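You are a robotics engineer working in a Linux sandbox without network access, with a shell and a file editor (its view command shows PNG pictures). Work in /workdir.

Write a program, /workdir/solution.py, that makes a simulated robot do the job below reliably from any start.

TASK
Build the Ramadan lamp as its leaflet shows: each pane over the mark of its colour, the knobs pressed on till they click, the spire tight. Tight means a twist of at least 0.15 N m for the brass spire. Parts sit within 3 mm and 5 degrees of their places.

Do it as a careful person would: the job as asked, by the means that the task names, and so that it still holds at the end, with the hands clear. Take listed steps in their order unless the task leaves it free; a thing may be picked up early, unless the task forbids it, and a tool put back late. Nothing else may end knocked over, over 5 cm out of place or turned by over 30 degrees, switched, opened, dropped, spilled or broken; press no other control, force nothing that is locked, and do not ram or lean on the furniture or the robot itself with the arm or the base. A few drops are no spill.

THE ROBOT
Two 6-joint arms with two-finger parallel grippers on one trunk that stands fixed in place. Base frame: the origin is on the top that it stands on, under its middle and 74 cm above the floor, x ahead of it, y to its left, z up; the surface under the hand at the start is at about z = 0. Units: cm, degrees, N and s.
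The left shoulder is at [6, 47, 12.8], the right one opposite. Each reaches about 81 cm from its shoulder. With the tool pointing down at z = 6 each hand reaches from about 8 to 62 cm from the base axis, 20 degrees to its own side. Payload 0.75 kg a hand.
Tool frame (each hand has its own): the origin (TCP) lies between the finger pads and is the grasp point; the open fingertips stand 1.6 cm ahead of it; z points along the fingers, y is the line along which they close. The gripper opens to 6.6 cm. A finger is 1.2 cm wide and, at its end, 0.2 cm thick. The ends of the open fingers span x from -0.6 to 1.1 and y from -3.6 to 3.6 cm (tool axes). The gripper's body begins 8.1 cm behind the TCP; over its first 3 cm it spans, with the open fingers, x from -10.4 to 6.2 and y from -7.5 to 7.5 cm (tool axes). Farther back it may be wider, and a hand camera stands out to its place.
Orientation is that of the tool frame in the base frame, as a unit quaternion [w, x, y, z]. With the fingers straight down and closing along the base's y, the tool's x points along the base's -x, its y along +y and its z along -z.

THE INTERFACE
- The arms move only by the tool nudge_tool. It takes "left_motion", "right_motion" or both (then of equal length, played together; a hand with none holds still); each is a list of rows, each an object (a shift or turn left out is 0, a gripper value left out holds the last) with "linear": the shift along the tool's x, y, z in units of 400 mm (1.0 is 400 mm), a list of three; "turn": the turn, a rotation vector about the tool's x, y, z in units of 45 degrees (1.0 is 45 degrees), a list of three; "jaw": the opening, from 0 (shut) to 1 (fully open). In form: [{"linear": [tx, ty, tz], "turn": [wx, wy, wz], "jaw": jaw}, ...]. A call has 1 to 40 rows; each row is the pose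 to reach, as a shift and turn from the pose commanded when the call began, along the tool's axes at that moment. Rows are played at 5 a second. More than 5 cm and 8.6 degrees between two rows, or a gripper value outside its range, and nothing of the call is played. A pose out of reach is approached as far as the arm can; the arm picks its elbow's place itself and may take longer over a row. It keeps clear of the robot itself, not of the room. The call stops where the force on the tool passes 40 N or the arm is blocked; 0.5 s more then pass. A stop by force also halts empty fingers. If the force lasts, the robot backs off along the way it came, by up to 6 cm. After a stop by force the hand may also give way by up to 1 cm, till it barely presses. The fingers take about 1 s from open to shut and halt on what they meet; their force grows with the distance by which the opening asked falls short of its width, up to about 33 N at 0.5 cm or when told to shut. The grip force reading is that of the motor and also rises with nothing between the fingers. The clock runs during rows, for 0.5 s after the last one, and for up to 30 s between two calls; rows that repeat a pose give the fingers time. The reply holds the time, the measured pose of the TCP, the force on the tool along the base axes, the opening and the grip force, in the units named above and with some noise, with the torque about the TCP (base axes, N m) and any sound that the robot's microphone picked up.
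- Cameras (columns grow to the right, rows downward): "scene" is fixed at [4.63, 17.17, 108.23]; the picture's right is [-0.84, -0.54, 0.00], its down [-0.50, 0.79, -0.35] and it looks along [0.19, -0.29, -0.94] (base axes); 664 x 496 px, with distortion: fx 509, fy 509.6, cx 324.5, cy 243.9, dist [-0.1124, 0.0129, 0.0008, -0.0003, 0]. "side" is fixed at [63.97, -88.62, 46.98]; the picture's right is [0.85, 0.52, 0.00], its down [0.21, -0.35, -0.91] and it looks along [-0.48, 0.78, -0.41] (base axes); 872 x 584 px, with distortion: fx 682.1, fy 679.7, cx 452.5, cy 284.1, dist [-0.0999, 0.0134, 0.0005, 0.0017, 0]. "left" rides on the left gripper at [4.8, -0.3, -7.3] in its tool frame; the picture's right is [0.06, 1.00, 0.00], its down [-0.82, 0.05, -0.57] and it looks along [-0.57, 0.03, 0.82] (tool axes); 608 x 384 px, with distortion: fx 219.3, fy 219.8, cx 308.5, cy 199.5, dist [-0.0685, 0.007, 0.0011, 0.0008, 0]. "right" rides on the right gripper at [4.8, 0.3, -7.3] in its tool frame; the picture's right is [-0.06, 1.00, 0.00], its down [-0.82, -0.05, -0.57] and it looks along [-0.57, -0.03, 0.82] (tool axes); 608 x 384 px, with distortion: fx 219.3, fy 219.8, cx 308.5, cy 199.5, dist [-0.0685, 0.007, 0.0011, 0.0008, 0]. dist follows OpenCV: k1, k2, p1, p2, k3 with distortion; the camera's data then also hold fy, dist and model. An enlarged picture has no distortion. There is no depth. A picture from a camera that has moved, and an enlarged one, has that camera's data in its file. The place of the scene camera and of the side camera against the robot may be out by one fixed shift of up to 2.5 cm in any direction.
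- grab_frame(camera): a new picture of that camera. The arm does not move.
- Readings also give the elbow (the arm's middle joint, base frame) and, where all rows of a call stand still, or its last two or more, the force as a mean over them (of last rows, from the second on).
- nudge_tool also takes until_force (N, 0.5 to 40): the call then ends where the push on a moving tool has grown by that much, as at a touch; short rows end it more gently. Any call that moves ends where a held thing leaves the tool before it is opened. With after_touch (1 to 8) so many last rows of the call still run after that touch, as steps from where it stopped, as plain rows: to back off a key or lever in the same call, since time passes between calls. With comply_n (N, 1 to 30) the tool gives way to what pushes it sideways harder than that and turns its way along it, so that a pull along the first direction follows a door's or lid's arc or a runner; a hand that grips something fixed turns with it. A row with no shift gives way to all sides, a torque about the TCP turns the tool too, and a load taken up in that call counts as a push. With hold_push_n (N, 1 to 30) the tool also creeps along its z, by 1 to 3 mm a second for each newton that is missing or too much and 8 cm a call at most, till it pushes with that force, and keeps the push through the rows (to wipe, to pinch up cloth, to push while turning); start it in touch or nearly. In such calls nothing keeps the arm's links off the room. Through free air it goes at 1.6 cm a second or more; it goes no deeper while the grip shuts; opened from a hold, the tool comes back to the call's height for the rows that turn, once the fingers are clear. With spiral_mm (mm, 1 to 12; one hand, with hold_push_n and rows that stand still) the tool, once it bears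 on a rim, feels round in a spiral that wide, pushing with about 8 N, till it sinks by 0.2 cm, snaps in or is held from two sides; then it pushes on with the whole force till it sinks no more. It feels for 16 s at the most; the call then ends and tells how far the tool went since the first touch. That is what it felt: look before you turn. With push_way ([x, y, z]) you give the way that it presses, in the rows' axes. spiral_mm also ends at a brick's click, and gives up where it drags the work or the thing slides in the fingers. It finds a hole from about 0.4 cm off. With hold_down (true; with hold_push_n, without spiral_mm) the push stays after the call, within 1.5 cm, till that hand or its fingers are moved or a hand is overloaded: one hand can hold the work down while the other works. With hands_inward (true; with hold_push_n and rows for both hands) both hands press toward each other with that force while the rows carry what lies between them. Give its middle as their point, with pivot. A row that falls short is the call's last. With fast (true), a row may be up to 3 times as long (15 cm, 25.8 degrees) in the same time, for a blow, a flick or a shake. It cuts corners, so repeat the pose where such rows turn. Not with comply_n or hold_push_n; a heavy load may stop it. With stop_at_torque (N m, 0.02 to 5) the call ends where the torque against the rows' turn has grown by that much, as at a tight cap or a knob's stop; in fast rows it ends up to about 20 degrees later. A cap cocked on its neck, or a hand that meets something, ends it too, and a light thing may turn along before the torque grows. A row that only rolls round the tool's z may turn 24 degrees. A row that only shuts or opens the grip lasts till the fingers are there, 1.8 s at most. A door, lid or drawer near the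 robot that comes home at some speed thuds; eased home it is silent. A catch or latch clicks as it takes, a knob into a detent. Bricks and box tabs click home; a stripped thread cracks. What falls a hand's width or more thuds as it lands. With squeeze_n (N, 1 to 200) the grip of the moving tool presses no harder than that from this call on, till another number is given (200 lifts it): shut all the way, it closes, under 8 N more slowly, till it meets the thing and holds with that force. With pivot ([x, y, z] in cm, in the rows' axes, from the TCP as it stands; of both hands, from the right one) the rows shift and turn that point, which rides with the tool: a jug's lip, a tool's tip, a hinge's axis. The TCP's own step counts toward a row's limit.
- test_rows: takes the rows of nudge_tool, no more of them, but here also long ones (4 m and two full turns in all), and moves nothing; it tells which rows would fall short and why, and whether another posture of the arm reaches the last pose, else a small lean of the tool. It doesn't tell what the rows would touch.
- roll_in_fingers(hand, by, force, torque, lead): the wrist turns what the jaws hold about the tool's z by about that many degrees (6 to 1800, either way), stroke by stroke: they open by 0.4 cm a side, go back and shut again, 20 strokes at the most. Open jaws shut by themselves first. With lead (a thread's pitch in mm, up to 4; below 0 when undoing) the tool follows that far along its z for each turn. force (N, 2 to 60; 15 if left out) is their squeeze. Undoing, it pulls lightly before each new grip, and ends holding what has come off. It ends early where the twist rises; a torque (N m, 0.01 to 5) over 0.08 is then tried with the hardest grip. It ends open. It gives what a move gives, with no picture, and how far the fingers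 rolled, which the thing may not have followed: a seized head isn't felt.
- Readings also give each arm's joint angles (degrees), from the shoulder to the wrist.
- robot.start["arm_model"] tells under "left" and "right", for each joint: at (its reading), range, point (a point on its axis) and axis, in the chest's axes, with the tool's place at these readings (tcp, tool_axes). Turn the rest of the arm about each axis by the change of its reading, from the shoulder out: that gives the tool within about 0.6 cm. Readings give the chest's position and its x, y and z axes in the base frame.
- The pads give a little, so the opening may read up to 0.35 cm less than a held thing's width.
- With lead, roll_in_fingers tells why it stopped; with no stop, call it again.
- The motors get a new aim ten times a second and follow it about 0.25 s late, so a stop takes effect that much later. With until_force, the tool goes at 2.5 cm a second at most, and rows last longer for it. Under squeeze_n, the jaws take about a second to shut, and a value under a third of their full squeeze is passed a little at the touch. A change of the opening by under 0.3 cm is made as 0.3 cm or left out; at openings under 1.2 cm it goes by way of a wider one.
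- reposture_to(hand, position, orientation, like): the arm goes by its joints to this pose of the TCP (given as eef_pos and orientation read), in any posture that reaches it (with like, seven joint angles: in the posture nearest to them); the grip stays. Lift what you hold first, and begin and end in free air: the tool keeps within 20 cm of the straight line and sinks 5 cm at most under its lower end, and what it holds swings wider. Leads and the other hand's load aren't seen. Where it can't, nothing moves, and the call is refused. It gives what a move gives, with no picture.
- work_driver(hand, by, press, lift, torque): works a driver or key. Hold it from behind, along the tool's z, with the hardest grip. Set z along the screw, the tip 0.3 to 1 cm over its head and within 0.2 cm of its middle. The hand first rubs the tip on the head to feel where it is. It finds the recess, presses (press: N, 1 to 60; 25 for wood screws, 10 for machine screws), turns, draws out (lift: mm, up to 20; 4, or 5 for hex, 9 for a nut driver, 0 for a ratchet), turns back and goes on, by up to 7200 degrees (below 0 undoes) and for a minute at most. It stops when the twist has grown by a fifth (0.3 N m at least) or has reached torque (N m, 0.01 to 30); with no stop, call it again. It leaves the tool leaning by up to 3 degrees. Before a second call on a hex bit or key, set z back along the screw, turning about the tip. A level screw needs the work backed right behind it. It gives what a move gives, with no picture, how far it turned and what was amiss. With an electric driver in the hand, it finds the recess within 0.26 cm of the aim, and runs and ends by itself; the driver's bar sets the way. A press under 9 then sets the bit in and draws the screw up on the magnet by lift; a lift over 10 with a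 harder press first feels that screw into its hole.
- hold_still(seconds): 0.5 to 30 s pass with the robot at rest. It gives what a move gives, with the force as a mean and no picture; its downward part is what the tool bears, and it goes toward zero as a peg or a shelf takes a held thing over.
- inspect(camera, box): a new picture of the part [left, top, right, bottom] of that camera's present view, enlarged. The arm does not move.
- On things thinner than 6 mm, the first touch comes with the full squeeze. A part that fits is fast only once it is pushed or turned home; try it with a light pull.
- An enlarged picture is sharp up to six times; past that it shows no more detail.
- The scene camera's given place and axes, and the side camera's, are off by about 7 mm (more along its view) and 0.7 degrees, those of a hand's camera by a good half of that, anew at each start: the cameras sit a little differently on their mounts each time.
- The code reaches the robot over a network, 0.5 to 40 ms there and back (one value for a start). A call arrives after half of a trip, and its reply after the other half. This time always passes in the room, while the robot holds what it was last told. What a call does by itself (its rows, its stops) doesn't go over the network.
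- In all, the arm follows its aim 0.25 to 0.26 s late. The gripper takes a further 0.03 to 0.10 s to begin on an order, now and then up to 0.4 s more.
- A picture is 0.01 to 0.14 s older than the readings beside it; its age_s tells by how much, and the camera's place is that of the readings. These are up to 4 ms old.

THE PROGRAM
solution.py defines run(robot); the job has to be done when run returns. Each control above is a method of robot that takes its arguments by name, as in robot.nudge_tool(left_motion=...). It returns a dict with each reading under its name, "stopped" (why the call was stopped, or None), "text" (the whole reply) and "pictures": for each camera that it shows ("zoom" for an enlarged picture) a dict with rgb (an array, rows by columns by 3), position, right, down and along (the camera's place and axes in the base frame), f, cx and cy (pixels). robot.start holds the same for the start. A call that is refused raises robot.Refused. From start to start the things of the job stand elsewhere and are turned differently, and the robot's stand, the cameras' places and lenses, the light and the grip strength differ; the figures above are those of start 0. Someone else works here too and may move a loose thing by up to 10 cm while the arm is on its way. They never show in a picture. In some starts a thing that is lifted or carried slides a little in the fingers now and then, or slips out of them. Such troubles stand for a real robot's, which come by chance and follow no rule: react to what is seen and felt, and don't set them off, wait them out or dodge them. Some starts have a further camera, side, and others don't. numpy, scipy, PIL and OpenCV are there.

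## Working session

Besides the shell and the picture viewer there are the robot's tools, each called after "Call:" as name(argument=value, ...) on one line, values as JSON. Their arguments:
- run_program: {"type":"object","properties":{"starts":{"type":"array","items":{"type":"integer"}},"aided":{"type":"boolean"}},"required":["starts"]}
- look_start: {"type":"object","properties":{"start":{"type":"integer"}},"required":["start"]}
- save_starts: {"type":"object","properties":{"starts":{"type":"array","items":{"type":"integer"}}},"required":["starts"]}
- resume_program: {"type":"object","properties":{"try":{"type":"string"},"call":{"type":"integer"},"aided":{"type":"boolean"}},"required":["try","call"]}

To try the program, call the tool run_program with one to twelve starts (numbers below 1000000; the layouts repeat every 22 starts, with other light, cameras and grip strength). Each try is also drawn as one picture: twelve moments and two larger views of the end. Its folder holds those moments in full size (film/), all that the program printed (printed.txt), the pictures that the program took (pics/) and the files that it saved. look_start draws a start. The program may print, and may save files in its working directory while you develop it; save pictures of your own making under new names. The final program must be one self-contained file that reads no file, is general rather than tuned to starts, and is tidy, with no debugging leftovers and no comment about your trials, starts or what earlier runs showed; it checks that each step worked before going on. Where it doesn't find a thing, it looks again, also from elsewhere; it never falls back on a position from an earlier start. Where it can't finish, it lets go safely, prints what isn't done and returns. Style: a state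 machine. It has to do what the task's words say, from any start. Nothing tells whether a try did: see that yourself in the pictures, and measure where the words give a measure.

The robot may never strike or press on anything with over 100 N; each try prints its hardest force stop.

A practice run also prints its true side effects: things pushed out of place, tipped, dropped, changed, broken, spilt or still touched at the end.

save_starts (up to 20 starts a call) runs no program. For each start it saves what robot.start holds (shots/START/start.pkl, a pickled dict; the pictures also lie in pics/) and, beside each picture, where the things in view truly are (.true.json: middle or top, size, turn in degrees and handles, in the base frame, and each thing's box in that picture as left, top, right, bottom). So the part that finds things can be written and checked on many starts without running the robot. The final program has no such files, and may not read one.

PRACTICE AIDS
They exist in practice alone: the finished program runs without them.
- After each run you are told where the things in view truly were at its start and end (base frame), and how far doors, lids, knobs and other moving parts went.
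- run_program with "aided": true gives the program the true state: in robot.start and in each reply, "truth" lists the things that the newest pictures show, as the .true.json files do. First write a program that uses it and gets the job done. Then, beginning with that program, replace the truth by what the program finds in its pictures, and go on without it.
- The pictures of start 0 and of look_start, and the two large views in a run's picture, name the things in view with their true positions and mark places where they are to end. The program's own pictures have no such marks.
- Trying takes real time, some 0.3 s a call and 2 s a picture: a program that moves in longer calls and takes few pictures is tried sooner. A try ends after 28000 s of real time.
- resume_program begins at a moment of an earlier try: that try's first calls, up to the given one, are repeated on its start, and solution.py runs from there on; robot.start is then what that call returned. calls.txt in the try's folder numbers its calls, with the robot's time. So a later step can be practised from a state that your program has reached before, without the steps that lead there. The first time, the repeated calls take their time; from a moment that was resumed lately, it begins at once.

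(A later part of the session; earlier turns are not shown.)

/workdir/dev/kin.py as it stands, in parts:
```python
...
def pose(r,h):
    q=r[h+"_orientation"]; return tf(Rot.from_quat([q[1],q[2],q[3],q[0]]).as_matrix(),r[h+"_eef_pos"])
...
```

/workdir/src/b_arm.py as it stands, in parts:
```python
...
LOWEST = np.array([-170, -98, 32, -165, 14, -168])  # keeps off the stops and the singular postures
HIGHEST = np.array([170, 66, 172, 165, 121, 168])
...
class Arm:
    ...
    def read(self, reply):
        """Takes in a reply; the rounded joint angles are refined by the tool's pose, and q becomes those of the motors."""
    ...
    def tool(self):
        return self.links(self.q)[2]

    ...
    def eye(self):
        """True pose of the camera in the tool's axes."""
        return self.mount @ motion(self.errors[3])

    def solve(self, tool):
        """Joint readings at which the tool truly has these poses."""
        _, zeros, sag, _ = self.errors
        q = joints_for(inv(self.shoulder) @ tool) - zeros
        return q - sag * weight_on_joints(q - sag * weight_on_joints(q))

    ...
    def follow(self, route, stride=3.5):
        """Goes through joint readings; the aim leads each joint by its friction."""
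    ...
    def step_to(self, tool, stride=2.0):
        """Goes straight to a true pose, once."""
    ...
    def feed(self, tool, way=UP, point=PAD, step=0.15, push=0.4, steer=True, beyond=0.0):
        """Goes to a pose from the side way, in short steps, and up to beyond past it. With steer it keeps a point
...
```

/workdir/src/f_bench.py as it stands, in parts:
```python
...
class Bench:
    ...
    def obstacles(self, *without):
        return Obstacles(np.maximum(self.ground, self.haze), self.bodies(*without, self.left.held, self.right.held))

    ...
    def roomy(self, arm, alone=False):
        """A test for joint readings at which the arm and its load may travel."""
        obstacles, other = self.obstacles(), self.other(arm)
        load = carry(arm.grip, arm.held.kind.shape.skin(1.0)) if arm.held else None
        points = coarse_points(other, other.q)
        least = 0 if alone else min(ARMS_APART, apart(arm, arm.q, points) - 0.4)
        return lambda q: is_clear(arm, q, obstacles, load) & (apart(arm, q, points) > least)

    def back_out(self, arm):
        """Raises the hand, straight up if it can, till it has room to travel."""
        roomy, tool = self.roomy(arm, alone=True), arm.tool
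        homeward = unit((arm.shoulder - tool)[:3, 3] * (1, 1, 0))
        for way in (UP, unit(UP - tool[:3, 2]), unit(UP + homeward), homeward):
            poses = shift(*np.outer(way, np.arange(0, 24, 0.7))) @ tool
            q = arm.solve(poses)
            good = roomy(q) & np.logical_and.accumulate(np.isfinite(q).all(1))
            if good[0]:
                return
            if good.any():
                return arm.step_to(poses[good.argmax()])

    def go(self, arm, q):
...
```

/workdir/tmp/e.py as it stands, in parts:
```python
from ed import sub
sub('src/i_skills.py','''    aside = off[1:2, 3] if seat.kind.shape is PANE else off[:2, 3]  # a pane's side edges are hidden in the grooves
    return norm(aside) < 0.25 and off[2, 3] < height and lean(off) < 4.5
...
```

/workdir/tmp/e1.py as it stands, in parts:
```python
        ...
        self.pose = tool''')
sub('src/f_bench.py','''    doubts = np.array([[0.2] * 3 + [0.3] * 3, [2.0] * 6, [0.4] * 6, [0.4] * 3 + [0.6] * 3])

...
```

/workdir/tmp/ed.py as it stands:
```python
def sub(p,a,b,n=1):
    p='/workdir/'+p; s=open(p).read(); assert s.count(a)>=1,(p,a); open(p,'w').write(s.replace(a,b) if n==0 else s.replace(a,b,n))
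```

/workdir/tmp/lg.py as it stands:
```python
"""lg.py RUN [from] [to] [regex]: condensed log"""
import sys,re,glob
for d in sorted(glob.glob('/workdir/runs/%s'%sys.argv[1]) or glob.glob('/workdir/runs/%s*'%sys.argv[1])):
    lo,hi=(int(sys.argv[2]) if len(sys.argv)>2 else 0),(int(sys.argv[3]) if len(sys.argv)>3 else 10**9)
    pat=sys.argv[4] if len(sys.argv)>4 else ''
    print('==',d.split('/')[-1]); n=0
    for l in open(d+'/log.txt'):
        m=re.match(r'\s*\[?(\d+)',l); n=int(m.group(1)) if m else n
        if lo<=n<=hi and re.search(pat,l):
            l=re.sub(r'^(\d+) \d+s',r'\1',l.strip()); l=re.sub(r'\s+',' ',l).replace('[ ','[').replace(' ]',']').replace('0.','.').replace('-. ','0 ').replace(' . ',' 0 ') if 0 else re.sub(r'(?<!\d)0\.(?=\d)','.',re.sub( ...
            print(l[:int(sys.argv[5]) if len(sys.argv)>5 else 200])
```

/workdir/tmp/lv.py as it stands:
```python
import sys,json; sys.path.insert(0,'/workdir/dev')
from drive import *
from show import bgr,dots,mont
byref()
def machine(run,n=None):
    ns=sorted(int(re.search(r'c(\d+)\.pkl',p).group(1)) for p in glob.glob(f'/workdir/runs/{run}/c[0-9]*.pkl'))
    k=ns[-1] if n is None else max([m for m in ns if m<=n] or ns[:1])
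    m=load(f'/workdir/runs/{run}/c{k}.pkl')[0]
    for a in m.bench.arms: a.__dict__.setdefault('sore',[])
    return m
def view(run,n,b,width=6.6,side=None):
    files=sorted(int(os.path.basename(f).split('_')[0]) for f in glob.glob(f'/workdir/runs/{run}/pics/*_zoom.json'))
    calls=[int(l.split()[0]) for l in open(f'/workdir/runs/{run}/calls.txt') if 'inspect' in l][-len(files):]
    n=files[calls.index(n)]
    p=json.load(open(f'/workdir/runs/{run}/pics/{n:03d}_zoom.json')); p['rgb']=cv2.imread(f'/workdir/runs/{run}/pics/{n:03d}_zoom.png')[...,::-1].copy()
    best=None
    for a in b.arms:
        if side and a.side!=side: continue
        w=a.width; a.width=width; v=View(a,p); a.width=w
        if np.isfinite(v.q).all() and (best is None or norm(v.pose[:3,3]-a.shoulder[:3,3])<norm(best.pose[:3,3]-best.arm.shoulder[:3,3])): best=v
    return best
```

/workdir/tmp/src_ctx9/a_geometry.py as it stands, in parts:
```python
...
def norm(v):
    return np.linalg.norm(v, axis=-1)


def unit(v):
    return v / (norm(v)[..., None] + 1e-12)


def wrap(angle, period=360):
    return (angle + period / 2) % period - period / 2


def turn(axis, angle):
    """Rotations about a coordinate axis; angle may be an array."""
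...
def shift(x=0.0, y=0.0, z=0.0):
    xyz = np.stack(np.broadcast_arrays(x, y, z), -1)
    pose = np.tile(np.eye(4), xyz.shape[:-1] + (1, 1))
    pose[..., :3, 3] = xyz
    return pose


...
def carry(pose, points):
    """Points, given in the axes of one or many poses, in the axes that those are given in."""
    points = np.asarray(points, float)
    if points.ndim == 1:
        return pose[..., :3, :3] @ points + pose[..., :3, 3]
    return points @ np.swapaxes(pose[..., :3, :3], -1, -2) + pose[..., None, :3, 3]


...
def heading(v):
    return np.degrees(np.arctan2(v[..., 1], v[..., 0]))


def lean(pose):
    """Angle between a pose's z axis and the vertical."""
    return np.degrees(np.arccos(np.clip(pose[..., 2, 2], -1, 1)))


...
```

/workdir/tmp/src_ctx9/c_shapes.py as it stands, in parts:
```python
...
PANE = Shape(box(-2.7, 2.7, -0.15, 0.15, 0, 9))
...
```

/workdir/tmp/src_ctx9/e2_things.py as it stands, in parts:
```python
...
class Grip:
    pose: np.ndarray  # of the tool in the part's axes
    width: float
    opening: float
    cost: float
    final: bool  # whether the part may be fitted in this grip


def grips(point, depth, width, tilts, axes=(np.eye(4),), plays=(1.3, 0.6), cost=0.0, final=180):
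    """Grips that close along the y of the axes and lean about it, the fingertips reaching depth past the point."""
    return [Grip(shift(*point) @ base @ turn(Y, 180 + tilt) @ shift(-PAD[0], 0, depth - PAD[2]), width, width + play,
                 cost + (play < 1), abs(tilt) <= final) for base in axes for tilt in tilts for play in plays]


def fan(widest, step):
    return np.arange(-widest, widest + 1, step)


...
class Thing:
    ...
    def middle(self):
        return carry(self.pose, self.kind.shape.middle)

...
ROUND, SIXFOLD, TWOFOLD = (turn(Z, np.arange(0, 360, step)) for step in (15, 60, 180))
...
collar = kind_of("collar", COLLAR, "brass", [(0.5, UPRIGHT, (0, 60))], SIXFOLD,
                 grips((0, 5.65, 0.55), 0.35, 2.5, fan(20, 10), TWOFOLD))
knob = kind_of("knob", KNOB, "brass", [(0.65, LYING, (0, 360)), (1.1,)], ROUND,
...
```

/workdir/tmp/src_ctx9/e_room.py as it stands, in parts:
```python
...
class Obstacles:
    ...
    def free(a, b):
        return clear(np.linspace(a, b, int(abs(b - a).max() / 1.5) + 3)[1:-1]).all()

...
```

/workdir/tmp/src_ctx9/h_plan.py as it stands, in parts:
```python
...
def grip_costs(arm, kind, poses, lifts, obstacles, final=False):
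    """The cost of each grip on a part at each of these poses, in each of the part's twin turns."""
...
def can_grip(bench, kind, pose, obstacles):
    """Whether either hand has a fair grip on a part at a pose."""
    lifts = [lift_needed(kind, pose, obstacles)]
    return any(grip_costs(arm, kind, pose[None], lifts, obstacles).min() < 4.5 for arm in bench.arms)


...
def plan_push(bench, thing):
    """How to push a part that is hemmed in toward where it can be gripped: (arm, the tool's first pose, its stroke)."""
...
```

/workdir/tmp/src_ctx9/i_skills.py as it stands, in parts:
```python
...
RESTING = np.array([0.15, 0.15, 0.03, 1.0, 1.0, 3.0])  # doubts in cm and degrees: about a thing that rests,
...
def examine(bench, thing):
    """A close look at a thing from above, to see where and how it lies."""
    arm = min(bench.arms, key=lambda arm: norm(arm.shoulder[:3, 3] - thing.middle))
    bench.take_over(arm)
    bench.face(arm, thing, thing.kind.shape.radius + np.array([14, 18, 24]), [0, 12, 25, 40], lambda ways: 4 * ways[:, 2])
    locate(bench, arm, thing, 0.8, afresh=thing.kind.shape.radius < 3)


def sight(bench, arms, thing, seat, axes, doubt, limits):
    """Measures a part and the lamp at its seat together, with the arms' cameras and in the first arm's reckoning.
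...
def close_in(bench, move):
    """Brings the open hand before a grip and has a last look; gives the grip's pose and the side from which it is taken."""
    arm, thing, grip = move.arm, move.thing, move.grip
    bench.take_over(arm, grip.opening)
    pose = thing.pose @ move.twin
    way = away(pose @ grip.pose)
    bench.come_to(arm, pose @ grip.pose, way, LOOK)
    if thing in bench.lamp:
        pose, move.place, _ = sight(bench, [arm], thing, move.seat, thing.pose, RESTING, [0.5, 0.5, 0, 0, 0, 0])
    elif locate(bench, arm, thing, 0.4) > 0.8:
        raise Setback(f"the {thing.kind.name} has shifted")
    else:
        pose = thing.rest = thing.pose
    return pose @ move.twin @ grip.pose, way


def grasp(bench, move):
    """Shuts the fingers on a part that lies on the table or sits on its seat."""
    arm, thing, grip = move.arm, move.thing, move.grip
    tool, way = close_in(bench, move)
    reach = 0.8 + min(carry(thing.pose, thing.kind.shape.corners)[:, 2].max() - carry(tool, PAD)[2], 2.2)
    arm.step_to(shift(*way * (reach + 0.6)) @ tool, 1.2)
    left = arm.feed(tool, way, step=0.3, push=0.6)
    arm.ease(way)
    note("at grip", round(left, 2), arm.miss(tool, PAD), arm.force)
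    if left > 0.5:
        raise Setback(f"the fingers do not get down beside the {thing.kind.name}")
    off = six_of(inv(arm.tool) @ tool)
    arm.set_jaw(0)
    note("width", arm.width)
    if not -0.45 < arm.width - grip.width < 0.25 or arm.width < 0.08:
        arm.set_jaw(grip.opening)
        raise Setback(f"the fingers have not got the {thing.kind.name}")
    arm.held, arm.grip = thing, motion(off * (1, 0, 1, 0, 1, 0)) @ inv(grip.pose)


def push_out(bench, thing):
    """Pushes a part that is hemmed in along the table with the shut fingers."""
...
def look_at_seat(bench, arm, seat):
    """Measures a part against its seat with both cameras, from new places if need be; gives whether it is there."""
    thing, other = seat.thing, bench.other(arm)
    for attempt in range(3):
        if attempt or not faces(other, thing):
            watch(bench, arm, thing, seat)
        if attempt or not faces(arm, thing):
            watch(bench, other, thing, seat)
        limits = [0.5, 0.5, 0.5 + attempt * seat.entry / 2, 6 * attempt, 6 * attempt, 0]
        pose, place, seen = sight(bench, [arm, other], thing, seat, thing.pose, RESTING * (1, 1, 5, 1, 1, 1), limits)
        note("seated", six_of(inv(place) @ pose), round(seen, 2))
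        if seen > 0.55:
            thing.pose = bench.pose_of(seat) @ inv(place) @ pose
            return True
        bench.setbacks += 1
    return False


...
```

```bash
cd /workdir; cat src/c_shapes.py; cd tmp; python lg.py 042_start19 0 9999 'collar' 150 | head -40
```

```text
from a_geometry import *

# ------------------------------------------------------------------------------------------ shapes


class Shape:
    """A body made of flat faces."""

    def __init__(self, *lofts):
        """Each loft is a stack of rings of corners, bottom first and counterclockwise."""
        corners, faces = [], []
        for rings in lofts:
            rings = np.asarray(rings, float)
            index = len(corners) + np.arange(rings[..., 0].size).reshape(rings.shape[:2])
            ahead = np.roll(index, -1, 1)
            faces += list(np.stack([index[:-1], ahead[:-1], ahead[1:], index[1:]], -1).reshape(-1, 4))
            if not np.allclose(rings[0], rings[-1]):
                faces += [index[0, ::-1], index[-1]]
            corners += list(rings.reshape(-1, 3))
        self.corners = np.array(corners)
        self.middle = (self.corners.min(0) + self.corners.max(0)) / 2
        self.radius = norm(self.corners - self.middle).max()
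        self.normals = unit(np.array([np.cross(self.corners[f], self.corners[np.roll(f, -1)]).sum(0) for f in faces]))
        sides = {}
        for number, face in enumerate(faces):
            for pair in zip(face, np.roll(face, -1)):
                sides.setdefault(tuple(sorted(pair)), []).append(number)
        self.edges = np.array(list(sides))
        self.beside = self.normals[[(s[0], s[-1]) for s in sides.values()]]  # of the faces at each edge
        self.creased = np.sum(self.beside[:, 0] * self.beside[:, 1], -1) < 0.9
        self.triangles = np.array([(f[0], a, b) for f in faces for a, b in zip(f[1:], f[2:])])

    @lru_cache(None)
    def skin(self, spacing):
        """Points all over the surface."""
        def thin(points):
            return points[np.unique(np.round(points / spacing) @ (1, 1e3, 1e6), return_index=True)[1]]

        patches = [self.corners]
        for a, b, c in self.corners[self.triangles]:
            u, v = grid(*[np.linspace(0, 1, int(2 * side / spacing) + 2) for side in (max(norm(b - a), norm(c - a)), norm(c - b))])
            patches.append(thin(a + np.outer(u, b - a) + np.outer(u * v, c - b)))
        return thin(np.vstack(patches))

    def hides(self, pose, points):
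        """Which points lie behind the shape; pose and points are in a camera's axes."""
        middle, hidden = carry(pose, self.middle), np.zeros(len(points), bool)
        near = (norm(np.cross(unit(points), middle)) < self.radius) & (norm(points) > norm(middle) - self.radius)
        if near.any():
            triangles = carry(pose, self.corners)[self.triangles]
            triangles = triangles[np.linalg.det(triangles) < -1e-6]
            weights = inv(triangles.transpose(0, 2, 1)).astype(np.float32) @ points[near].T.astype(np.float32)
            hidden[near] = np.any((weights.min(1) >= 0) & (weights.sum(1) > 1 + 0.04 / norm(points[near])), 0)
        return hidden


def lathe(profile, sides=24, pose=np.eye(4)):
    angles = np.arange(sides) * 2 * np.pi / sides
    return carry(pose, [np.stack([r * np.cos(angles), r * np.sin(angles), np.full(sides, z)], 1) for r, z in profile])


def hexagon(profile):
    """A six-sided loft from distances to the flats; a corner lies on the x axis."""
    return lathe([(flat / COS30, z) for flat, z in profile], 6)


def slabs(*levels):
    """A four-sided loft from (x0, x1, y0, y1, z)."""
    return np.array([[(x0, y0, z), (x1, y0, z), (x1, y1, z), (x0, y1, z)] for x0, x1, y0, y1, z in levels], float)


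def box(x0, x1, y0, y1, z0, z1):
    return slabs((x0, x1, y0, y1, z0), (x0, x1, y0, y1, z1))


DECK, POST_TOP, PIN_TOP, PIN_CIRCLE, PANE_PLANE, WOOD_TOP = 3.6, 12.7, 14.6, 6.466, 5.6, 1.2


def frame_shape():
    lofts = [hexagon([(7.4, 0), (7.4, 0.6), (4.465, 2.2)]), hexagon([(6.7, 2.6), (6.7, DECK)]),
             lathe([(2, DECK), (2, 4.86), (1.55, 4.86), (1.55, DECK), (2, DECK)])]
    for corner in turn(Z, np.arange(0, 360, 60)):
        lofts.append(lathe([(0.25, POST_TOP), (0.25, PIN_TOP - 0.115), (0.135, PIN_TOP)], 12, corner @ shift(PIN_CIRCLE)))
        lofts.append(carry(corner @ turn(Z, 30), box(5.8, 6.05, -2.3, 2.3, DECK, 4.2)))
        for wall, rim in (((5.8, 6.1), (5.95, 6.1)), ((5.1, 5.4), (5.1, 5.25))):
            for side in (1, -1):
                rings = [[(inner, -2.3, z), (inner, -inner / 3 ** 0.5, z), (outer, -outer / 3 ** 0.5, z), (outer, -2.3, z)]
                         for (inner, outer), z in ((wall, DECK), (wall, POST_TOP - 0.42), (rim, POST_TOP))]
                lofts.append(carry(corner @ turn(Z, 30 * side), np.multiply(rings, (1, side, 1))[:, ::side]))
    return Shape(*lofts)


def bored(profile, bore, chamfer, depth):
    """A turned part with a chamfered hole in its underside."""
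    inside = [(bore, depth), (bore, chamfer - bore), (chamfer, 0)]
    return Shape(lathe(inside[2:] + profile + inside))


FRAME = frame_shape()
LAMP_BODY = Shape(hexagon([(7.4, 0), (7.4, 16.5)]))
CANDLE = Shape(lathe([(1.3, 0), (1.5, 0.2), (1.5, 6.8), (1.3, 7), (0.2, 7), (0.4, 7.55), (0.1, 8.6)]))
PANE = Shape(box(-2.7, 2.7, -0.15, 0.15, 0, 9))
COLLAR = Shape(hexagon([(4.4, 0), (6.9, 0), (6.9, 1), (4.4, 1), (4.4, 0)]))
KNOB = bored([(0.65, 0), (0.65, 1.42), (0.1, 2.4), (0.01, 2.4)], 0.28, 0.37, 1.0)
DOME = Shape(hexagon([(4.1, 0), (4.3, 0.7)]), hexagon([(4.8, 0.7), (4.5, 2.4), (3.5, 3.8), (1.1, 5.6)]),
             lathe([(1.1, 5.6), (1.1, 7.2)]), lathe([(0.3, 7.2), (0.3, 11.6), (0.2, 11.7)], 12))
BLUE_BEAD = bored([(1, 0), (1.5, 0.6), (1.5, 1.6), (1, 2.2), (0.45, 2.2)], 0.33, 0.45, 2.08)
WHITE_BEAD = bored([(0.73, 0), (1.1, 0.46), (1.1, 1.14), (0.73, 1.6), (0.45, 1.6)], 0.33, 0.45, 1.48)
SPIRE = bored([(0.9, 0), (1.25, 0.24), (1.25, 1.24), (0.49, 1.83), (0.1, 4.02), (0.01, 4.02)], 0.3, 0.42, 1.0)
BOARD = Shape(box(-13, 13, -2.5, 2.5, 0, WOOD_TOP),
              *[lathe([(0.2, WOOD_TOP), (0.2, 2)], 8, shift(x)) for x in np.arange(-10.5, 11, 4.2)])
RACK = Shape(box(-3.6, 3.6, -12.1, 12.1, 0, WOOD_TOP),
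             *[box(-3.4, 3.4, y - 0.25, y + 0.25, WOOD_TOP, 2.7) for y in np.add(*grid(np.arange(-10.5, 11, 4.2), (-0.8, 0.8)))])
LEAFLET = Shape(slabs((0, 17, -21.3, 21.3, 0), (0, 17, -21.3, 21.3, 0.6), (15, 17, -21.3, 21.3, 38)))

PAD = np.array([0.33, 0.0, 1.55])  # the middle of the fingertips in the tool's axes
FINGER = slabs((-1.9, 1.9, 0.8, 2.75, -7.4), (-2.7, 3.0, 0.65, 2.85, -5.0), (-2.15, 2.2, 0.45, 2.5, -3.3),
               (-0.15, 0.83, 0, 0.2, PAD[2]))
FINGERS = {1: Shape(FINGER), -1: Shape((FINGER * (1, -1, 1))[:, ::-1])}
PALM = Shape(box(-2, 2, -7.5, 7.5, -10, -7.4), box(-3, 3, -7.5, 7.5, -10, -9), box(-3.8, 3, -3, 3, -20, -9),
             box(-10.6, -3.8, -2.3, 2.3, -13.5, -8.6), box(2, 6.3, -0.8, 0.8, -9.4, -7.2))


def fingers(width):
    """The two fingers as (shape, pose in the tool's axes)."""
    return [(shape, shift(y=side * width / 2)) for side, shape in FINGERS.items()]
== 042_start19
898 locate collar .95 .97 [32.44 -16.12 1.66] 0
902 locate collar .91 .59 [32.6 -16.35 1.76] 1
[919] T six-sided collar [31.3 -15.5 1.7] -90.0 0
937 locate collar .95 .97 [32.18 -15.73 1.67] 0
941 locate collar .95 .93 [32.12 -15.65 1.74] 1
954 SETBACK the fingers have not got the collar
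960 locate collar .94 .76 [32.2 -15.65 1.77] 1
965 locate collar .95 .91 [32.19 -15.57 1.77] 1
977 SETBACK the fingers have not got the collar
[982] T six-sided collar [32.3 -13.6 1.7] -89.0 0
982 locate collar .94 .85 [33.27 -13.74 1.75] 1
986 locate collar .89 .6 [33.19 -14.24 1.8] 1
997 SETBACK the fingers have not got the collar
1002 locate collar .93 .8 [33.25 -13.72 1.73] 2
1007 locate collar .88 .47 [32.67 -14.14 1.93] 1
1020 SETBACK the fingers have not got the collar
[1025] T six-sided collar [33.7 -13.4 1.7] -89.0 0
1025 locate collar .93 .72 [34.49 -13.63 1.79] 2
1029 locate collar .9 .55 [34.39 -14.05 1.9] 2
1041 SETBACK the fingers have not got the collar
1046 locate collar .92 .65 [34.48 -13.63 1.99] 3
1050 locate collar .88 .52 [34.33 -13.73 2.03] 3
[1070] T six-sided collar [34.2 -14.5 1.7] -89.0 0
1088 locate collar .96 .97 [35.09 -14.62 1.71] 0
1092 locate collar .92 .97 [35. -14.47 1.72] 1
[1107] T held six-sided collar off [-.01 .97 .08] tilt 1
1108 sight collar [.27 .19 .17 -.11 -.18 -.17] base [-.06 -.04 -.04] [0. -0. 0.] .94/243 .73/324 .73/324
1117 sight collar [.24 .17 -0. -.04 -.23 -.1] base [-.06 -.03 -.03] [.23 -.01 -.01] .94/242 .96/293 .76/328 .75/328 .79/598 .80/858
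1141 sight collar [.02 0. -.01 -.48 .27 .06] base [-.04 -.05 -.02] [.19 .04 -.04] .95/239 .97/281 .77/375 .77/375 .81/553 .81/695
[1146] T six-sided collar [20.6 5.2 13.2] 29.0 0
1149 sight collar [-.01 -0. -.04 -.21 -.05 -.14] base [-.05 -.02 -.03] [.19 -.01 -.03] .94/278 .96/310 .75/325 .73/320 .83/557 .79/692
```

```bash
cd /workdir; cat src/g_survey.py; cd tmp;  python lg.py 042_start15 0 9999 'collar' 150 | head -20;  python lg.py 041_start22 0 9999 'collar' 150 | head -20
```

```text
from f_bench import *

# -------------------------------------------------------------------------------------- the survey


class Survey:
    """Maps of where several views agree on a colour."""

    def __init__(self, views):
        self.views, self.masks = views, [view.uncovered([]) for view in views]
        self.tints, self.search = {}, robot_ground() < 2
        x, y = np.moveaxis(map_points(), -1, 0)
        self.weights = []
        for view in views:
            ahead = (x - view.pose[0, 3]) * view.pose[0, 2] + (y - view.pose[1, 3]) * view.pose[1, 2] - view.pose[2, 3] * view.pose[2, 2]
            near = np.exp(-((x - view.pose[0, 3]) ** 2 + (y - view.pose[1, 3]) ** 2) / (2 * 22 ** 2))
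            self.weights.append((near * (ahead > 12)).astype(np.float32))

    def cover(self, *bodies):
        """Leaves out of the views what is already known."""
        self.masks = [mask & view.uncovered(bodies) for view, mask in zip(self.views, self.masks)]

    def agreement(self, colour, height):
        if colour not in self.tints:
            self.tints = {colour: [np.log(0.12 + 0.88 * view.tint(colour)).astype(np.float32) for view in self.views]}
        total = np.zeros(CELLS + (2,), np.float32)
        for view, tint, mask, weight in zip(self.views, self.tints[colour], self.masks, self.weights):
            total += seen_from_above(view, np.dstack([tint * mask, mask]), height) * weight[..., None]
        return (np.exp((total[..., 0] + 0.06 * np.log(0.12)) / (total[..., 1] + 0.06)) - 0.12) / 0.88 * self.search

    def table(self):
        """A mask of the table's top."""
        _, labels, stats, _ = cv2.connectedComponentsWithStats((self.agreement("table", 0) > 0.3).astype(np.uint8))
        top = (labels == 1 + stats[1:, cv2.CC_STAT_AREA].argmax()).astype(np.uint8)
        outline = cv2.convexHull(cv2.findNonZero(cv2.morphologyEx(top, cv2.MORPH_OPEN, disc(2))))
        return cv2.fillConvexPoly(top * 0, outline, 1) > 0

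    def candidates(self, kind):
        """Likely poses for a kind of thing, the best first."""
        best, poses, choice = np.zeros(CELLS, np.float32), [], np.zeros(CELLS, int)
        for rest, support in itertools.product(kind.rests, (0,) if kind in (frame, *FITTINGS) else (0, WOOD_TOP)):
            shares = self.agreement(kind.colour, support + rest.level).astype(np.float32)
            for yaw in rest.yaws:
                score = cv2.filter2D(shares, -1, rest.stencil(yaw), borderType=cv2.BORDER_CONSTANT)
                score *= 1 if rest is kind.rests[0] else 0.88
                choice[score > best] = len(poses)
                best = np.maximum(best, score)
                poses.append(shift(z=support) @ turn(Z, yaw) @ rest.pose)
        while best.max() > 0.28:
            cell = np.unravel_index(best.argmax(), CELLS)
            pose = shift(*CORNER + CELL * np.array(cell)) @ poses[choice[cell]]
            self.score = best.max()
            yield pose
            best[footprint(kind.shape, pose, 0.2 + 0.5 * min(kind.shape.radius, 4))] = 0

    def nearest_views(self, point, count):
        def shows(view, mask):
            pixel = view.pixels(point)
            return view.inside(pixel, 8) and mask[int(pixel[1]), int(pixel[0])]
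        showing = [view for view, mask in zip(self.views, self.masks) if shows(view, mask)]
        return sorted(showing, key=lambda view: norm(view.pose[:3, 3] - point))[:count]


def recognise(thing, views, others, doubt, afresh=False):
    """Fits a resting thing to the views; afresh, in every way that it may lie. Gives its pose and the overlap."""
    kind, poses = thing.kind, [thing.pose]

    def fit(pose, blurs, yaw_doubt):
        spread = np.array([doubt, doubt, 0, 0, 0, yaw_doubt])
        return match_outline(kind.shape, kind.colour, pose, views, spread, shift(*carry(pose, kind.shape.middle)), others, blurs)[0]

    alike = [(shape, pose) for shape, pose in others if shape not in (BOARD, RACK)]
    if afresh:
        poses += [shift(*thing.middle[:2], thing.support) @ turn(Z, yaw) @ rest.pose for rest in kind.rests for yaw in rest.few_yaws]
        poses = np.array([fit(pose, (0.3,), 20) for pose in poses])
        poses = poses[np.argsort(-overlap(kind.shape, kind.colour, poses, views, alike))[:3]]
    blurs = [blur for blur in (0.8, 0.4, 0.2, 0.1) if blur <= max(doubt, 0.2)]
    poses = [fit(pose, blurs, 30 * doubt / kind.shape.radius) for pose in poses]
    overlaps = overlap(kind.shape, kind.colour, poses, views, alike)
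    return poses[overlaps.argmax()], overlaps.max()


def take_stock(bench, views):
    """Adds to the bench the things that the views show and that it lacks."""
    survey, first = Survey(views), bench.table is None
    if first:
        bench.table = survey.table()
    survey.search &= bench.table
    survey.cover(*[thing.body for thing in bench.things if thing.kind not in (board, rack)])
    for kind in filter(bench.lacks, KINDS):
        for pose in itertools.islice(survey.candidates(kind), kind.count + 3):
            thing, fits = Thing(kind, pose), 1
            if kind is rack and any(norm(other.middle - thing.middle) < 8 for other in bench.things if other.kind is board):
                continue
            if kind not in (collar, *FITTINGS):
                bench.set_down(thing)
            if kind.shape not in (PANE, LEAFLET, RACK):
                thing.pose, fits = recognise(thing, survey.nearest_views(thing.middle, 3), bench.bodies(), 0.3)
            thing.note = (survey.score, fits)
            if fits > 0.4:
                bench.things.append(thing)
                if kind not in (board, rack):
                    survey.cover(thing.body)
            if not bench.lacks(kind):
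                break
    if first:
        bench.ground = robot_ground()
        wood = cv2.morphologyEx((survey.agreement("wood", 1.1) > 0.35).astype(np.uint8), cv2.MORPH_OPEN, disc(0.4)) > 0
        for thing in bench.things:
            if thing.kind is collar and thing.support > 0.5:
                bench.ground[footprint(*thing.body, 0) | wood & footprint(*thing.body, 4)] = WOOD_TOP
        off_table = cv2.dilate(bench.table.astype(np.uint8), disc(3)) == 0
        bench.ground[off_table & (map_points()[..., 0] > 18)] = 99
== 042_start15
1178 locate collar .95 .97 [41.03 -16. 1.67] 0
1182 locate collar .95 .97 [41. -16.04 1.66] 0
[1200] T six-sided collar [16. 5.3 15.1] -103.0 0
1217 searched True ['collar']
1285 searched False ['collar']
1291 sight collar [.04 .6 .69 -.9 -.13 -1.53] base [-.03 .01 .02] [.01 0. -.02] .44/212 .38/336 .82/440 .75/490 .65/559 .60/601
1299 sight collar [-.2 .13 1.83 -.48 -.38 -.24] base [-.05 0. -.02] [.01 -.01 .09] .59/298 .63/300 .74/495 .80/627 .72/666 .76/909
1299 SETBACK the collar is not home
1307 sight collar [.45 .52 0. .22 .57 -1.35] base [-0. .01 -.06] [0. -0. -0.] .51/300 .79/422 .79/423
[1327] T held six-sided collar off [-.28 .06 -.21] tilt 0
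1328 sight collar [-.5 .09 -.06 .45 .26 .25] base [-.01 .01 -.06] [-0. -0. 0.] .96/244 .82/440 .82/440
1336 sight collar [-.49 .11 .12 .28 .3 .31] base [-.01 .01 -.07] [.03 .01 .06] .96/245 .96/303 .83/415 .83/415 .77/490 .81/795
1358 sight collar [-.01 .02 -.01 -.11 .06 -.01] base [-.02 .01 -.07] [.07 .02 .07] .93/239 .95/304 .81/460 .81/460 .79/390 .81/622
[1363] T six-sided collar [16.3 4.3 13.2] -101.0 0
1366 sight collar [.02 .03 -.07 -.09 .09 -.05] base [-.01 .01 -.08] [.05 .02 .08] .94/282 .95/319 .86/462 .88/461 .79/387 .82/614
== 041_start22
984 locate collar .95 .97 [42.23 -23.66 1.71] 0
989 locate collar .95 .96 [42.23 -23.69 1.74] 0
[1005] T six-sided collar [42.2 -24. 1.7] -97.0 0
1023 locate collar .96 .98 [42.27 -24.09 1.72] 0
1027 locate collar .9 .97 [42.29 -24.11 1.72] 0
[1044] T held six-sided collar off [-.23 -.06 -.1] tilt 0
1045 sight collar [-.2 -.1 .03 .12 -.28 .04] base [-.01 -.05 -.03] [0. 0. 0.] .96/170 .71/325 .72/325
1054 sight collar [-.12 -.05 -.09 .01 -.46 -.01] base [-.03 -.08 -.03] [-.03 .04 .03] .95/176 .97/287 .70/260 .73/260 .77/630 .83/787
1078 sight collar [-.01 -.02 -.03 .1 .24 -.08] base [-.02 -.08 -.07] [-.02 .03 .01] .94/176 .97/286 .87/240 .89/240 .80/464 .84/577
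[1083] T six-sided collar [23. 6.2 13.2] -161.0 0
1086 sight collar [-.06 -.09 -.03 -.14 .06 -.01] base [-.02 -.08 -.04] [-.02 .04 .01] .96/226 .97/300 .81/296 .81/299 .81/476 .83/594
```

```bash
cd /workdir/tmp; cat > e2.py <<'EOF'
from ed import sub
# F: deeper collar grip
sub('src/e2_things.py','''    final: bool  # whether the part may be fitted in this grip
''','''    final: bool  # whether the part may be fitted in this grip
    deeper: float = 0.0  # how much farther the fingers go in where nothing stops them
''')
sub('src/e2_things.py','cost=0.0, final=180):','cost=0.0, final=180, deeper=0.0):')
sub('src/e2_things.py','abs(tilt) <= final) for base','abs(tilt) <= final, deeper) for base')
sub('src/e2_things.py','fan(20, 10), TWOFOLD))','fan(20, 10), TWOFOLD, deeper=0.45))')
sub('src/i_skills.py','left = arm.feed(tool, way, step=0.3, push=0.6)\n','left = arm.feed(tool, way, step=0.3, push=0.6, beyond=grip.deeper)\n')
# E
sub('src/i_skills.py','''        limits = [0.5, 0.5, 0.5 + attempt * seat.entry / 2, 6 * attempt, 6 * attempt, 0]''','''        limits = [0.5, 0.5 * bool(attempt or seat.kind.shape is not PANE), 0.5 + attempt * seat.entry / 2, 6 * attempt, 6 * attempt, 0]''')
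sub('src/i_skills.py','''        pose, move.place, _ = sight(bench, [arm], thing, move.seat, thing.pose, RESTING, [0.5, 0.5, 0, 0, 0, 0])''','''        limits = [0.5, 0.5 * (thing.kind.shape is not PANE), 0, 0, 0, 0]
        pose, move.place, _ = sight(bench, [arm], thing, move.seat, thing.pose, RESTING, limits)''')
# C: back out
sub('src/f_bench.py','''        for way in (UP, unit(UP - tool[:3, 2]), unit(UP + homeward), homeward):
            poses = shift(*np.outer(way, np.arange(0, 24, 0.7))) @ tool
            q = arm.solve(poses)
            good = roomy(q) & np.logical_and.accumulate(np.isfinite(q).all(1))
            if good[0]:
                return
            if good.any():
                return arm.step_to(poses[good.argmax()])
''','''        routes = [arm.solve(shift(*np.outer(way, np.arange(0, 24, 0.7))) @ tool)
                  for way in (UP, unit(UP - tool[:3, 2]), unit(UP + homeward), homeward)]
        routes.append(np.clip(arm.q - np.outer(np.arange(35), np.eye(6)[1]), LOWEST + 1, HIGHEST - 1))  # by the shoulder alone
        for route in routes:
            good = roomy(route) & np.logical_and.accumulate(is_smooth(route))
            if good[0]:
                return
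            if good.any():
                return arm.follow(route[good.argmax() % 3 or 3:good.argmax() + 1:3] if good.argmax() > 3 else route[good.argmax()], 2.0)
''')
EOF
cat sitemap.txt; grep -n "def follow" -A3 ../src/b_arm.py
```

```text
12 46s
160:    def follow(self, route, stride=3.5):
161-        """Goes through joint readings; the aim leads each joint by its friction."""
162-        route = np.vstack([self.q, route])
163-        centre = self.aim - self.q - PLAY * self.way
```

```bash
cd /workdir/tmp; python - <<'EOF'
s=open('e2.py').read()
a=s.index("        for route in routes:\n            good = roomy(route) & np.logical_and.accumulate(is_smooth")
s=s[:a]+'''        for route in routes:
            good = roomy(route) & passable(arm.q, route)
            if good[0]:
                return
            if good.any():
                return arm.follow(route[1:good.argmax() + 1], 2.0)
\'\'\')
'''
s+='''
sub('src/b_arm.py',"PLAY = np","STOPS = np.array([[-174, -103, 12, -174, -104, -174], [174, 69, 177, 174, 125, 174]])\\nPLAY = np")
sub('src/b_arm.py',"def weight_on_joints(q):",\'\'\'def passable(q, route):
    """For each posture on a route from q, whether the arm gets that far with no jump and no joint at its stop."""
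    jumps = abs(np.diff(np.vstack([q, route]), axis=0))
    return np.logical_and.accumulate(np.all((jumps < 45) & (route > STOPS[0]) & (route < STOPS[1]), 1))


def weight_on_joints(q):\'\'\')
sub('src/b_arm.py',"if not np.isfinite(route).all() or abs(route - self.q).max() > 90:","if not passable(self.q, route).all():")
sub('src/h_plan.py',"""    options = []
    for bearing in np.arange(0, 360, 15):
""","""    corners, options = carry(thing.pose, kind.shape.corners), []
    footing = corners[corners[:, 2] < thing.support + 0.05].mean(0)
    for bearing in np.arange(0, 360, 15):
        strays = (lean(thing.pose) > 45) * (4 if bearing % 90 else bearing % 180 == 0)  # what lies rolls only across its axis
""")
sub('src/h_plan.py',"passable = lengths[","free = lengths[")
sub('src/h_plan.py',"for n in passable[2:-2:3]","for n in free[2:-2:3]")
sub('src/h_plan.py',"behind = ((carry(thing.pose, kind.shape.corners) - thing.middle) @ way).min() - 1.0","behind = ((corners - footing) @ way).min() - 1.0")
sub('src/h_plan.py',"tools = shift(*thing.middle[:2], thing.support) @ course","tools = shift(*footing[:2], thing.support) @ course")
sub('src/h_plan.py',"costs = merits + needed / 5 + 2 * abs(np.sin(np.radians(bearing)))","costs = merits + needed / 5 + strays")
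sub('src/j_machine.py',"""        self.bench.setbacks += 1
        self.task[0].setbacks += 1
        push_out(self.bench, self.task[0])
        return self.choose
""","""        \\"\\"\\"Pushes a part into the open, once the parts round it have had their turn.\\"\\"\\"
        thing = self.task[0]
        self.bench.setbacks += 1
        thing.setbacks += 1
        if thing.setbacks > 1:
            push_out(self.bench, thing)
            examine(self.bench, thing)
        return self.choose
""")
sub('src/j_machine.py',"if thing.setbacks < 2]","if thing.setbacks < 3]")
'''
open('e2.py','w').write(s)
EOF
python e2.py; cat > t18.py <<'EOF'
from lv import *
import h_plan
for run,n in (('042_start18',1359),('042_start18',1613),('042_start16',1552),('040_start5',1711)):
    m=machine(run,n); b=m.bench
    for t in b.loose:
        if t.kind is knob:
            ob=b.obstacles(t)
            if not can_grip(b,t.kind,t.pose,ob):
                try:
                    t0=time.time(); a,tool,st=plan_push(b,t); print(run,n,t.middle,round(heading(t.pose[:3,2])),a.side,round(180-lean(tool)),st,'rel',round(wrap(heading(st)-heading(t.pose[:3,2]))),'%.0fs'%(time.time()-t0))
                except Setback as e: print(run,t.middle,e)
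EOF
python t18.py; cat sitemap.txt
```

```text
042_start18 1359 [11.7   7.37  0.65] -162 left 40 [-5.01 -3.31  0.  ] rel 15 10s
042_start18 1613 [7.77 4.48 0.65] 20 left 40 [-1.52  4.23  0.  ] rel 90 8s
042_start18 1613 [11.5   5.32  0.65] 9 left 40 [ 0.67 -4.45  0.  ] rel -90 9s
042_start16 1552 [29.06 -9.86  0.65] -33 right 12 [0.24 4.49 0.  ] rel 120 4s
040_start5 1711 [ 8.18 -0.18  0.65] 97 left 24 [ -1.37 -10.41   0.  ] rel 165 4s
12 46s
14 90s
```

```bash
cd /workdir/tmp; cat > t18.py <<'EOF'
from lv import *
m=machine('042_start18',1359); b=m.bench
b.things=[t for t in b.things if norm(t.middle[:2]-(12,.8))>1]
t=[t for t in b.loose if norm(t.middle[:2]-(11.7,7.4))<1][0]
for k in range(3):
    ob=b.obstacles(t); print(t.middle,can_grip(b,t.kind,t.pose,ob),[grip_costs(a,knob,t.pose[None],[3],ob).min() for a in b.arms])
    if can_grip(b,t.kind,t.pose,ob): break
    a,tool,st=plan_push(b,t); print(a.side,round(180-lean(tool)),st,'rel',round(wrap(heading(st)-heading(t.pose[:3,2]))))
    t.pose=shift(*unit(st)*(norm(st)-.7))@t.pose
EOF
python t18.py; sleep 300; cat sitemap.txt
```

```text
[11.7   7.37  0.65] False [np.float64(inf), np.float64(inf)]
left 40 [ 1.9  -5.69  0.  ] rel 90
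[13.38  2.34  0.65] True [np.float64(inf), np.float64(3.9203079253033066)]
12 46s
14 90s
16 133s
18 176s
20 219s
22 259s
24 301s
26 340s
28 382s
30 421s
red pane
12 inf inf inf | inf inf inf | inf 1.5 inf | inf 1.1 1.0 | 1.9 0.9 0.2 | 0.4 1.1 0.1 | 0.2 0.2 0.1 | 0.2 0.2 0.1
14 inf inf inf | inf inf inf | inf 0.7 inf | inf 0.2 0.9 | 1.4 0.2 0.2 | 0.2 0.2 0.1 | 0.2 0.2 0.1 | 0.2 0.2 0.1
16 inf inf inf | inf inf inf | 1.1 1.1 inf | 1.0 0.2 0.4 | 0.4 0.2 0.1 | 0.2 0.2 0.1 | 0.2 0.2 0.1 | 0.1 0.2 0.1
18 inf inf inf | inf inf inf | 0.7 inf 0.4 | 0.2 0.4 0.2 | 0.1 0.2 0.1 | 0.1 0.2 0.1 | 0.1 0.2 0.1 | 0.1 0.2 0.1
20 inf inf inf | inf inf inf | 0.8 inf 0.5 | 0.3 0.6 0.2 | 0.1 0.2 0.1 | 0.1 0.2 0.1 | 0.1 0.2 0.1 | 0.1 0.2 0.2
22 inf inf inf | inf inf inf | 0.8 inf 0.8 | 0.3 1.2 0.3 | 0.1 0.2 0.1 | 0.1 0.2 0.2 | 0.1 0.2 0.2 | 0.1 0.2 0.2
24 inf inf inf | inf inf inf | 1.0 inf 1.5 | 0.3 1.5 0.5 | 0.1 0.2 0.2 | 0.1 0.2 0.2 | 0.1 0.2 0.2 | 0.1 0.2 0.2
26 inf inf inf | inf inf inf | 1.3 inf inf | 0.4 inf 0.7 | 0.2 0.3 0.3 | 0.1 0.2 0.2 | 0.1 0.2 0.2 | 0.1 0.2 0.2
28 inf inf inf | inf inf inf | 1.7 inf inf | 0.5 inf 1.6 | 0.2 0.5 0.4 | 0.1 0.2 0.2 | 0.1 0.2 0.2 | 0.1 0.1 0.2
30 inf inf inf | inf inf inf | inf inf inf | 0.5 inf inf | 0.3 0.7 0.9 | 0.2 0.2 0.2 | 0.1 0.2 0.2 | 0.1 0.1 0.2
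collar
12 0.0 0.0 0.0 | 0.0 0.0 0.0 | 0.0 0.0 0.0 | 0.0 0.0 0.0 | 0.0 0.0 0.0 | 0.0 0.1 0.0 | 0.0 0.0 0.0 | 0.0 0.0 0.0
14 0.0 0.0 0.1 | 0.0 0.0 0.0 | 0.0 0.0 0.0 | 0.0 0.1 0.0 | 0.0 0.1 0.0 | 0.0 0.1 0.0 | 0.0 0.0 0.0 | 0.0 0.0 0.0
16 0.0 0.0 0.1 | 0.0 0.0 0.0 | 0.0 0.0 0.0 | 0.0 0.1 0.0 | 0.0 0.0 0.0 | 0.0 0.0 0.0 | 0.0 0.0 0.0 | 0.0 0.0 0.0
18 0.0 0.0 0.0 | 0.0 0.0 0.0 | 0.0 0.0 0.0 | 0.0 0.0 0.0 | 0.0 0.0 0.0 | 0.0 0.0 0.0 | 0.0 0.0 0.0 | 0.0 0.0 0.0
20 0.0 0.0 0.0 | 0.0 0.0 0.0 | 0.0 0.0 0.0 | 0.0 0.0 0.0 | 0.0 0.0 0.0 | 0.0 0.0 0.0 | 0.0 0.0 0.0 | 0.0 0.0 0.0
22 0.0 0.0 0.0 | 0.0 0.0 0.0 | 0.0 0.0 0.0 | 0.0 0.0 0.0 | 0.0 0.0 0.0 | 0.0 0.0 0.0 | 0.0 0.0 0.0 | 0.0 0.0 0.0
24 0.0 0.0 0.0 | 0.0 0.0 0.0 | 0.0 0.0 0.0 | 0.0 0.0 0.0 | 0.0 0.0 0.0 | 0.0 0.0 0.0 | 0.0 0.0 0.0 | 0.0 0.0 0.0
26 0.0 0.0 0.0 | 0.0 0.0 0.0 | 0.0 0.0 0.0 | 0.0 0.0 0.0 | 0.0 0.0 0.0 | 0.0 0.0 0.0 | 0.0 0.0 0.0 | 0.0 0.0 0.0
28 0.0 0.0 0.0 | 0.0 0.0 0.0 | 0.0 0.0 0.0 | 0.0 0.0 0.0 | 0.0 0.0 0.0 | 0.0 0.0 0.0 | 0.0 0.0 0.0 | 0.0 0.0 0.0
30 0.0 0.0 0.0 | 0.0 0.0 0.0 | 0.0 0.0 0.0 | 0.0 0.0 0.0 | 0.0 0.0 0.0 | 0.0 0.0 0.0 | 0.0 0.0 0.0 | 0.0 0.0 0.0
knob
12 0.3 0.2 0.5 | 0.5 0.2 0.5 | 0.5 0.5 0.4 | 0.5 0.4 0.3 | 0.1 0.2 0.2 | 0.1 0.1 0.1 | 0.0 0.0 0.0 | 0.0 0.0 0.0
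14 0.2 0.2 0.2 | 0.2 0.2 0.2 | 0.2 0.2 0.2 | 0.2 0.2 0.2 | 0.1 0.2 0.1 | 0.0 0.0 0.1 | 0.0 0.0 0.0 | 0.0 0.0 0.0
16 0.1 0.1 0.1 | 0.1 0.1 0.1 | 0.1 0.1 0.1 | 0.1 0.1 0.1 | 0.0 0.1 0.1 | 0.0 0.0 0.0 | 0.0 0.0 0.0 | 0.0 0.0 0.0
18 0.1 0.0 0.1 | 0.1 0.0 0.1 | 0.0 0.1 0.0 | 0.0 0.0 0.0 | 0.0 0.0 0.0 | 0.0 0.0 0.0 | 0.0 0.0 0.0 | 0.0 0.0 0.0
20 0.0 0.0 0.0 | 0.0 0.0 0.0 | 0.0 0.0 0.1 | 0.0 0.0 0.0 | 0.0 0.0 0.0 | 0.0 0.0 0.0 | 0.0 0.0 0.0 | 0.0 0.0 0.0
22 0.0 0.0 0.1 | 0.1 0.0 0.0 | 0.0 0.0 0.1 | 0.0 0.0 0.0 | 0.0 0.0 0.0 | 0.0 0.0 0.0 | 0.0 0.0 0.0 | 0.0 0.0 0.0
24 0.0 0.1 0.1 | 0.1 0.1 0.0 | 0.1 0.0 0.1 | 0.1 0.1 0.0 | 0.0 0.0 0.0 | 0.0 0.0 0.0 | 0.0 0.0 0.0 | 0.0 0.0 0.0
26 0.1 0.1 0.1 | 0.1 0.1 0.1 | 0.1 0.1 0.1 | 0.1 0.1 0.1 | 0.0 0.0 0.0 | 0.0 0.0 0.0 | 0.0 0.0 0.0 | 0.0 0.0 0.0
28 0.1 0.1 0.1 | 0.1 0.1 0.1 | 0.1 0.1 0.1 | 0.1 0.1 0.1 | 0.1 0.1 0.1 | 0.0 0.0 0.0 | 0.0 0.0 0.0 | 0.0 0.0 0.0
30 0.1 0.1 0.1 | 0.1 0.1 0.1 | 0.1 0.1 0.1 | 0.1 0.1 0.1 | 0.1 0.1 0.1 | 0.0 0.0 0.0 | 0.0 0.0 0.0 | 0.0 0.0 0.0
spire
12 0.2 0.2 0.2 | inf inf inf | 0.6 0.6 0.6 | 0.1 0.1 0.1 | 0.0 0.0 0.0 | 0.0 0.0 0.0 | 0.0 0.0 0.0 | 0.0 0.0 0.0
14 0.3 0.2 0.3 | inf inf inf | 0.7 0.7 0.7 | 0.2 0.2 0.2 | 0.0 0.0 0.0 | 0.0 0.0 0.0 | 0.0 0.0 0.0 | 0.0 0.0 0.0
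16 0.3 0.3 0.3 | inf inf inf | 1.0 1.0 1.0 | 0.2 0.2 0.2 | 0.0 0.0 0.0 | 0.0 0.0 0.0 | 0.0 0.0 0.0 | 0.0 0.0 0.0
18 0.4 0.4 0.4 | inf inf inf | inf inf inf | 0.2 0.2 0.3 | 0.1 0.1 0.1 | 0.0 0.0 0.0 | 0.0 0.0 0.0 | 0.0 0.0 0.0
20 0.5 0.5 0.5 | inf inf inf | inf inf inf | 0.3 0.3 0.3 | 0.1 0.1 0.1 | 0.0 0.0 0.0 | 0.0 0.0 0.0 | 0.0 0.0 0.0
22 0.8 0.8 0.8 | inf inf inf | inf inf inf | 0.5 0.4 0.5 | 0.1 0.1 0.1 | 0.0 0.0 0.0 | 0.0 0.0 0.0 | 0.0 0.0 0.0
24 inf inf inf | inf inf inf | inf inf inf | 0.7 0.7 0.7 | 0.2 0.2 0.2 | 0.0 0.0 0.0 | 0.0 0.0 0.0 | 0.0 0.0 0.0
26 inf inf inf | inf inf inf | inf inf inf | inf inf inf | 0.3 0.3 0.3 | 0.1 0.1 0.1 | 0.0 0.0 0.0 | 0.0 0.0 0.0
28 inf inf inf | inf inf inf | inf inf inf | inf inf inf | 0.4 0.4 0.4 | 0.1 0.1 0.1 | 0.0 0.0 0.0 | 0.0 0.0 0.0
30 inf inf inf | inf inf inf | inf inf inf | inf inf inf | 0.8 0.8 0.8 | 0.2 0.2 0.2 | 0.1 0.0 0.1 | 0.0 0.0 0.0
```

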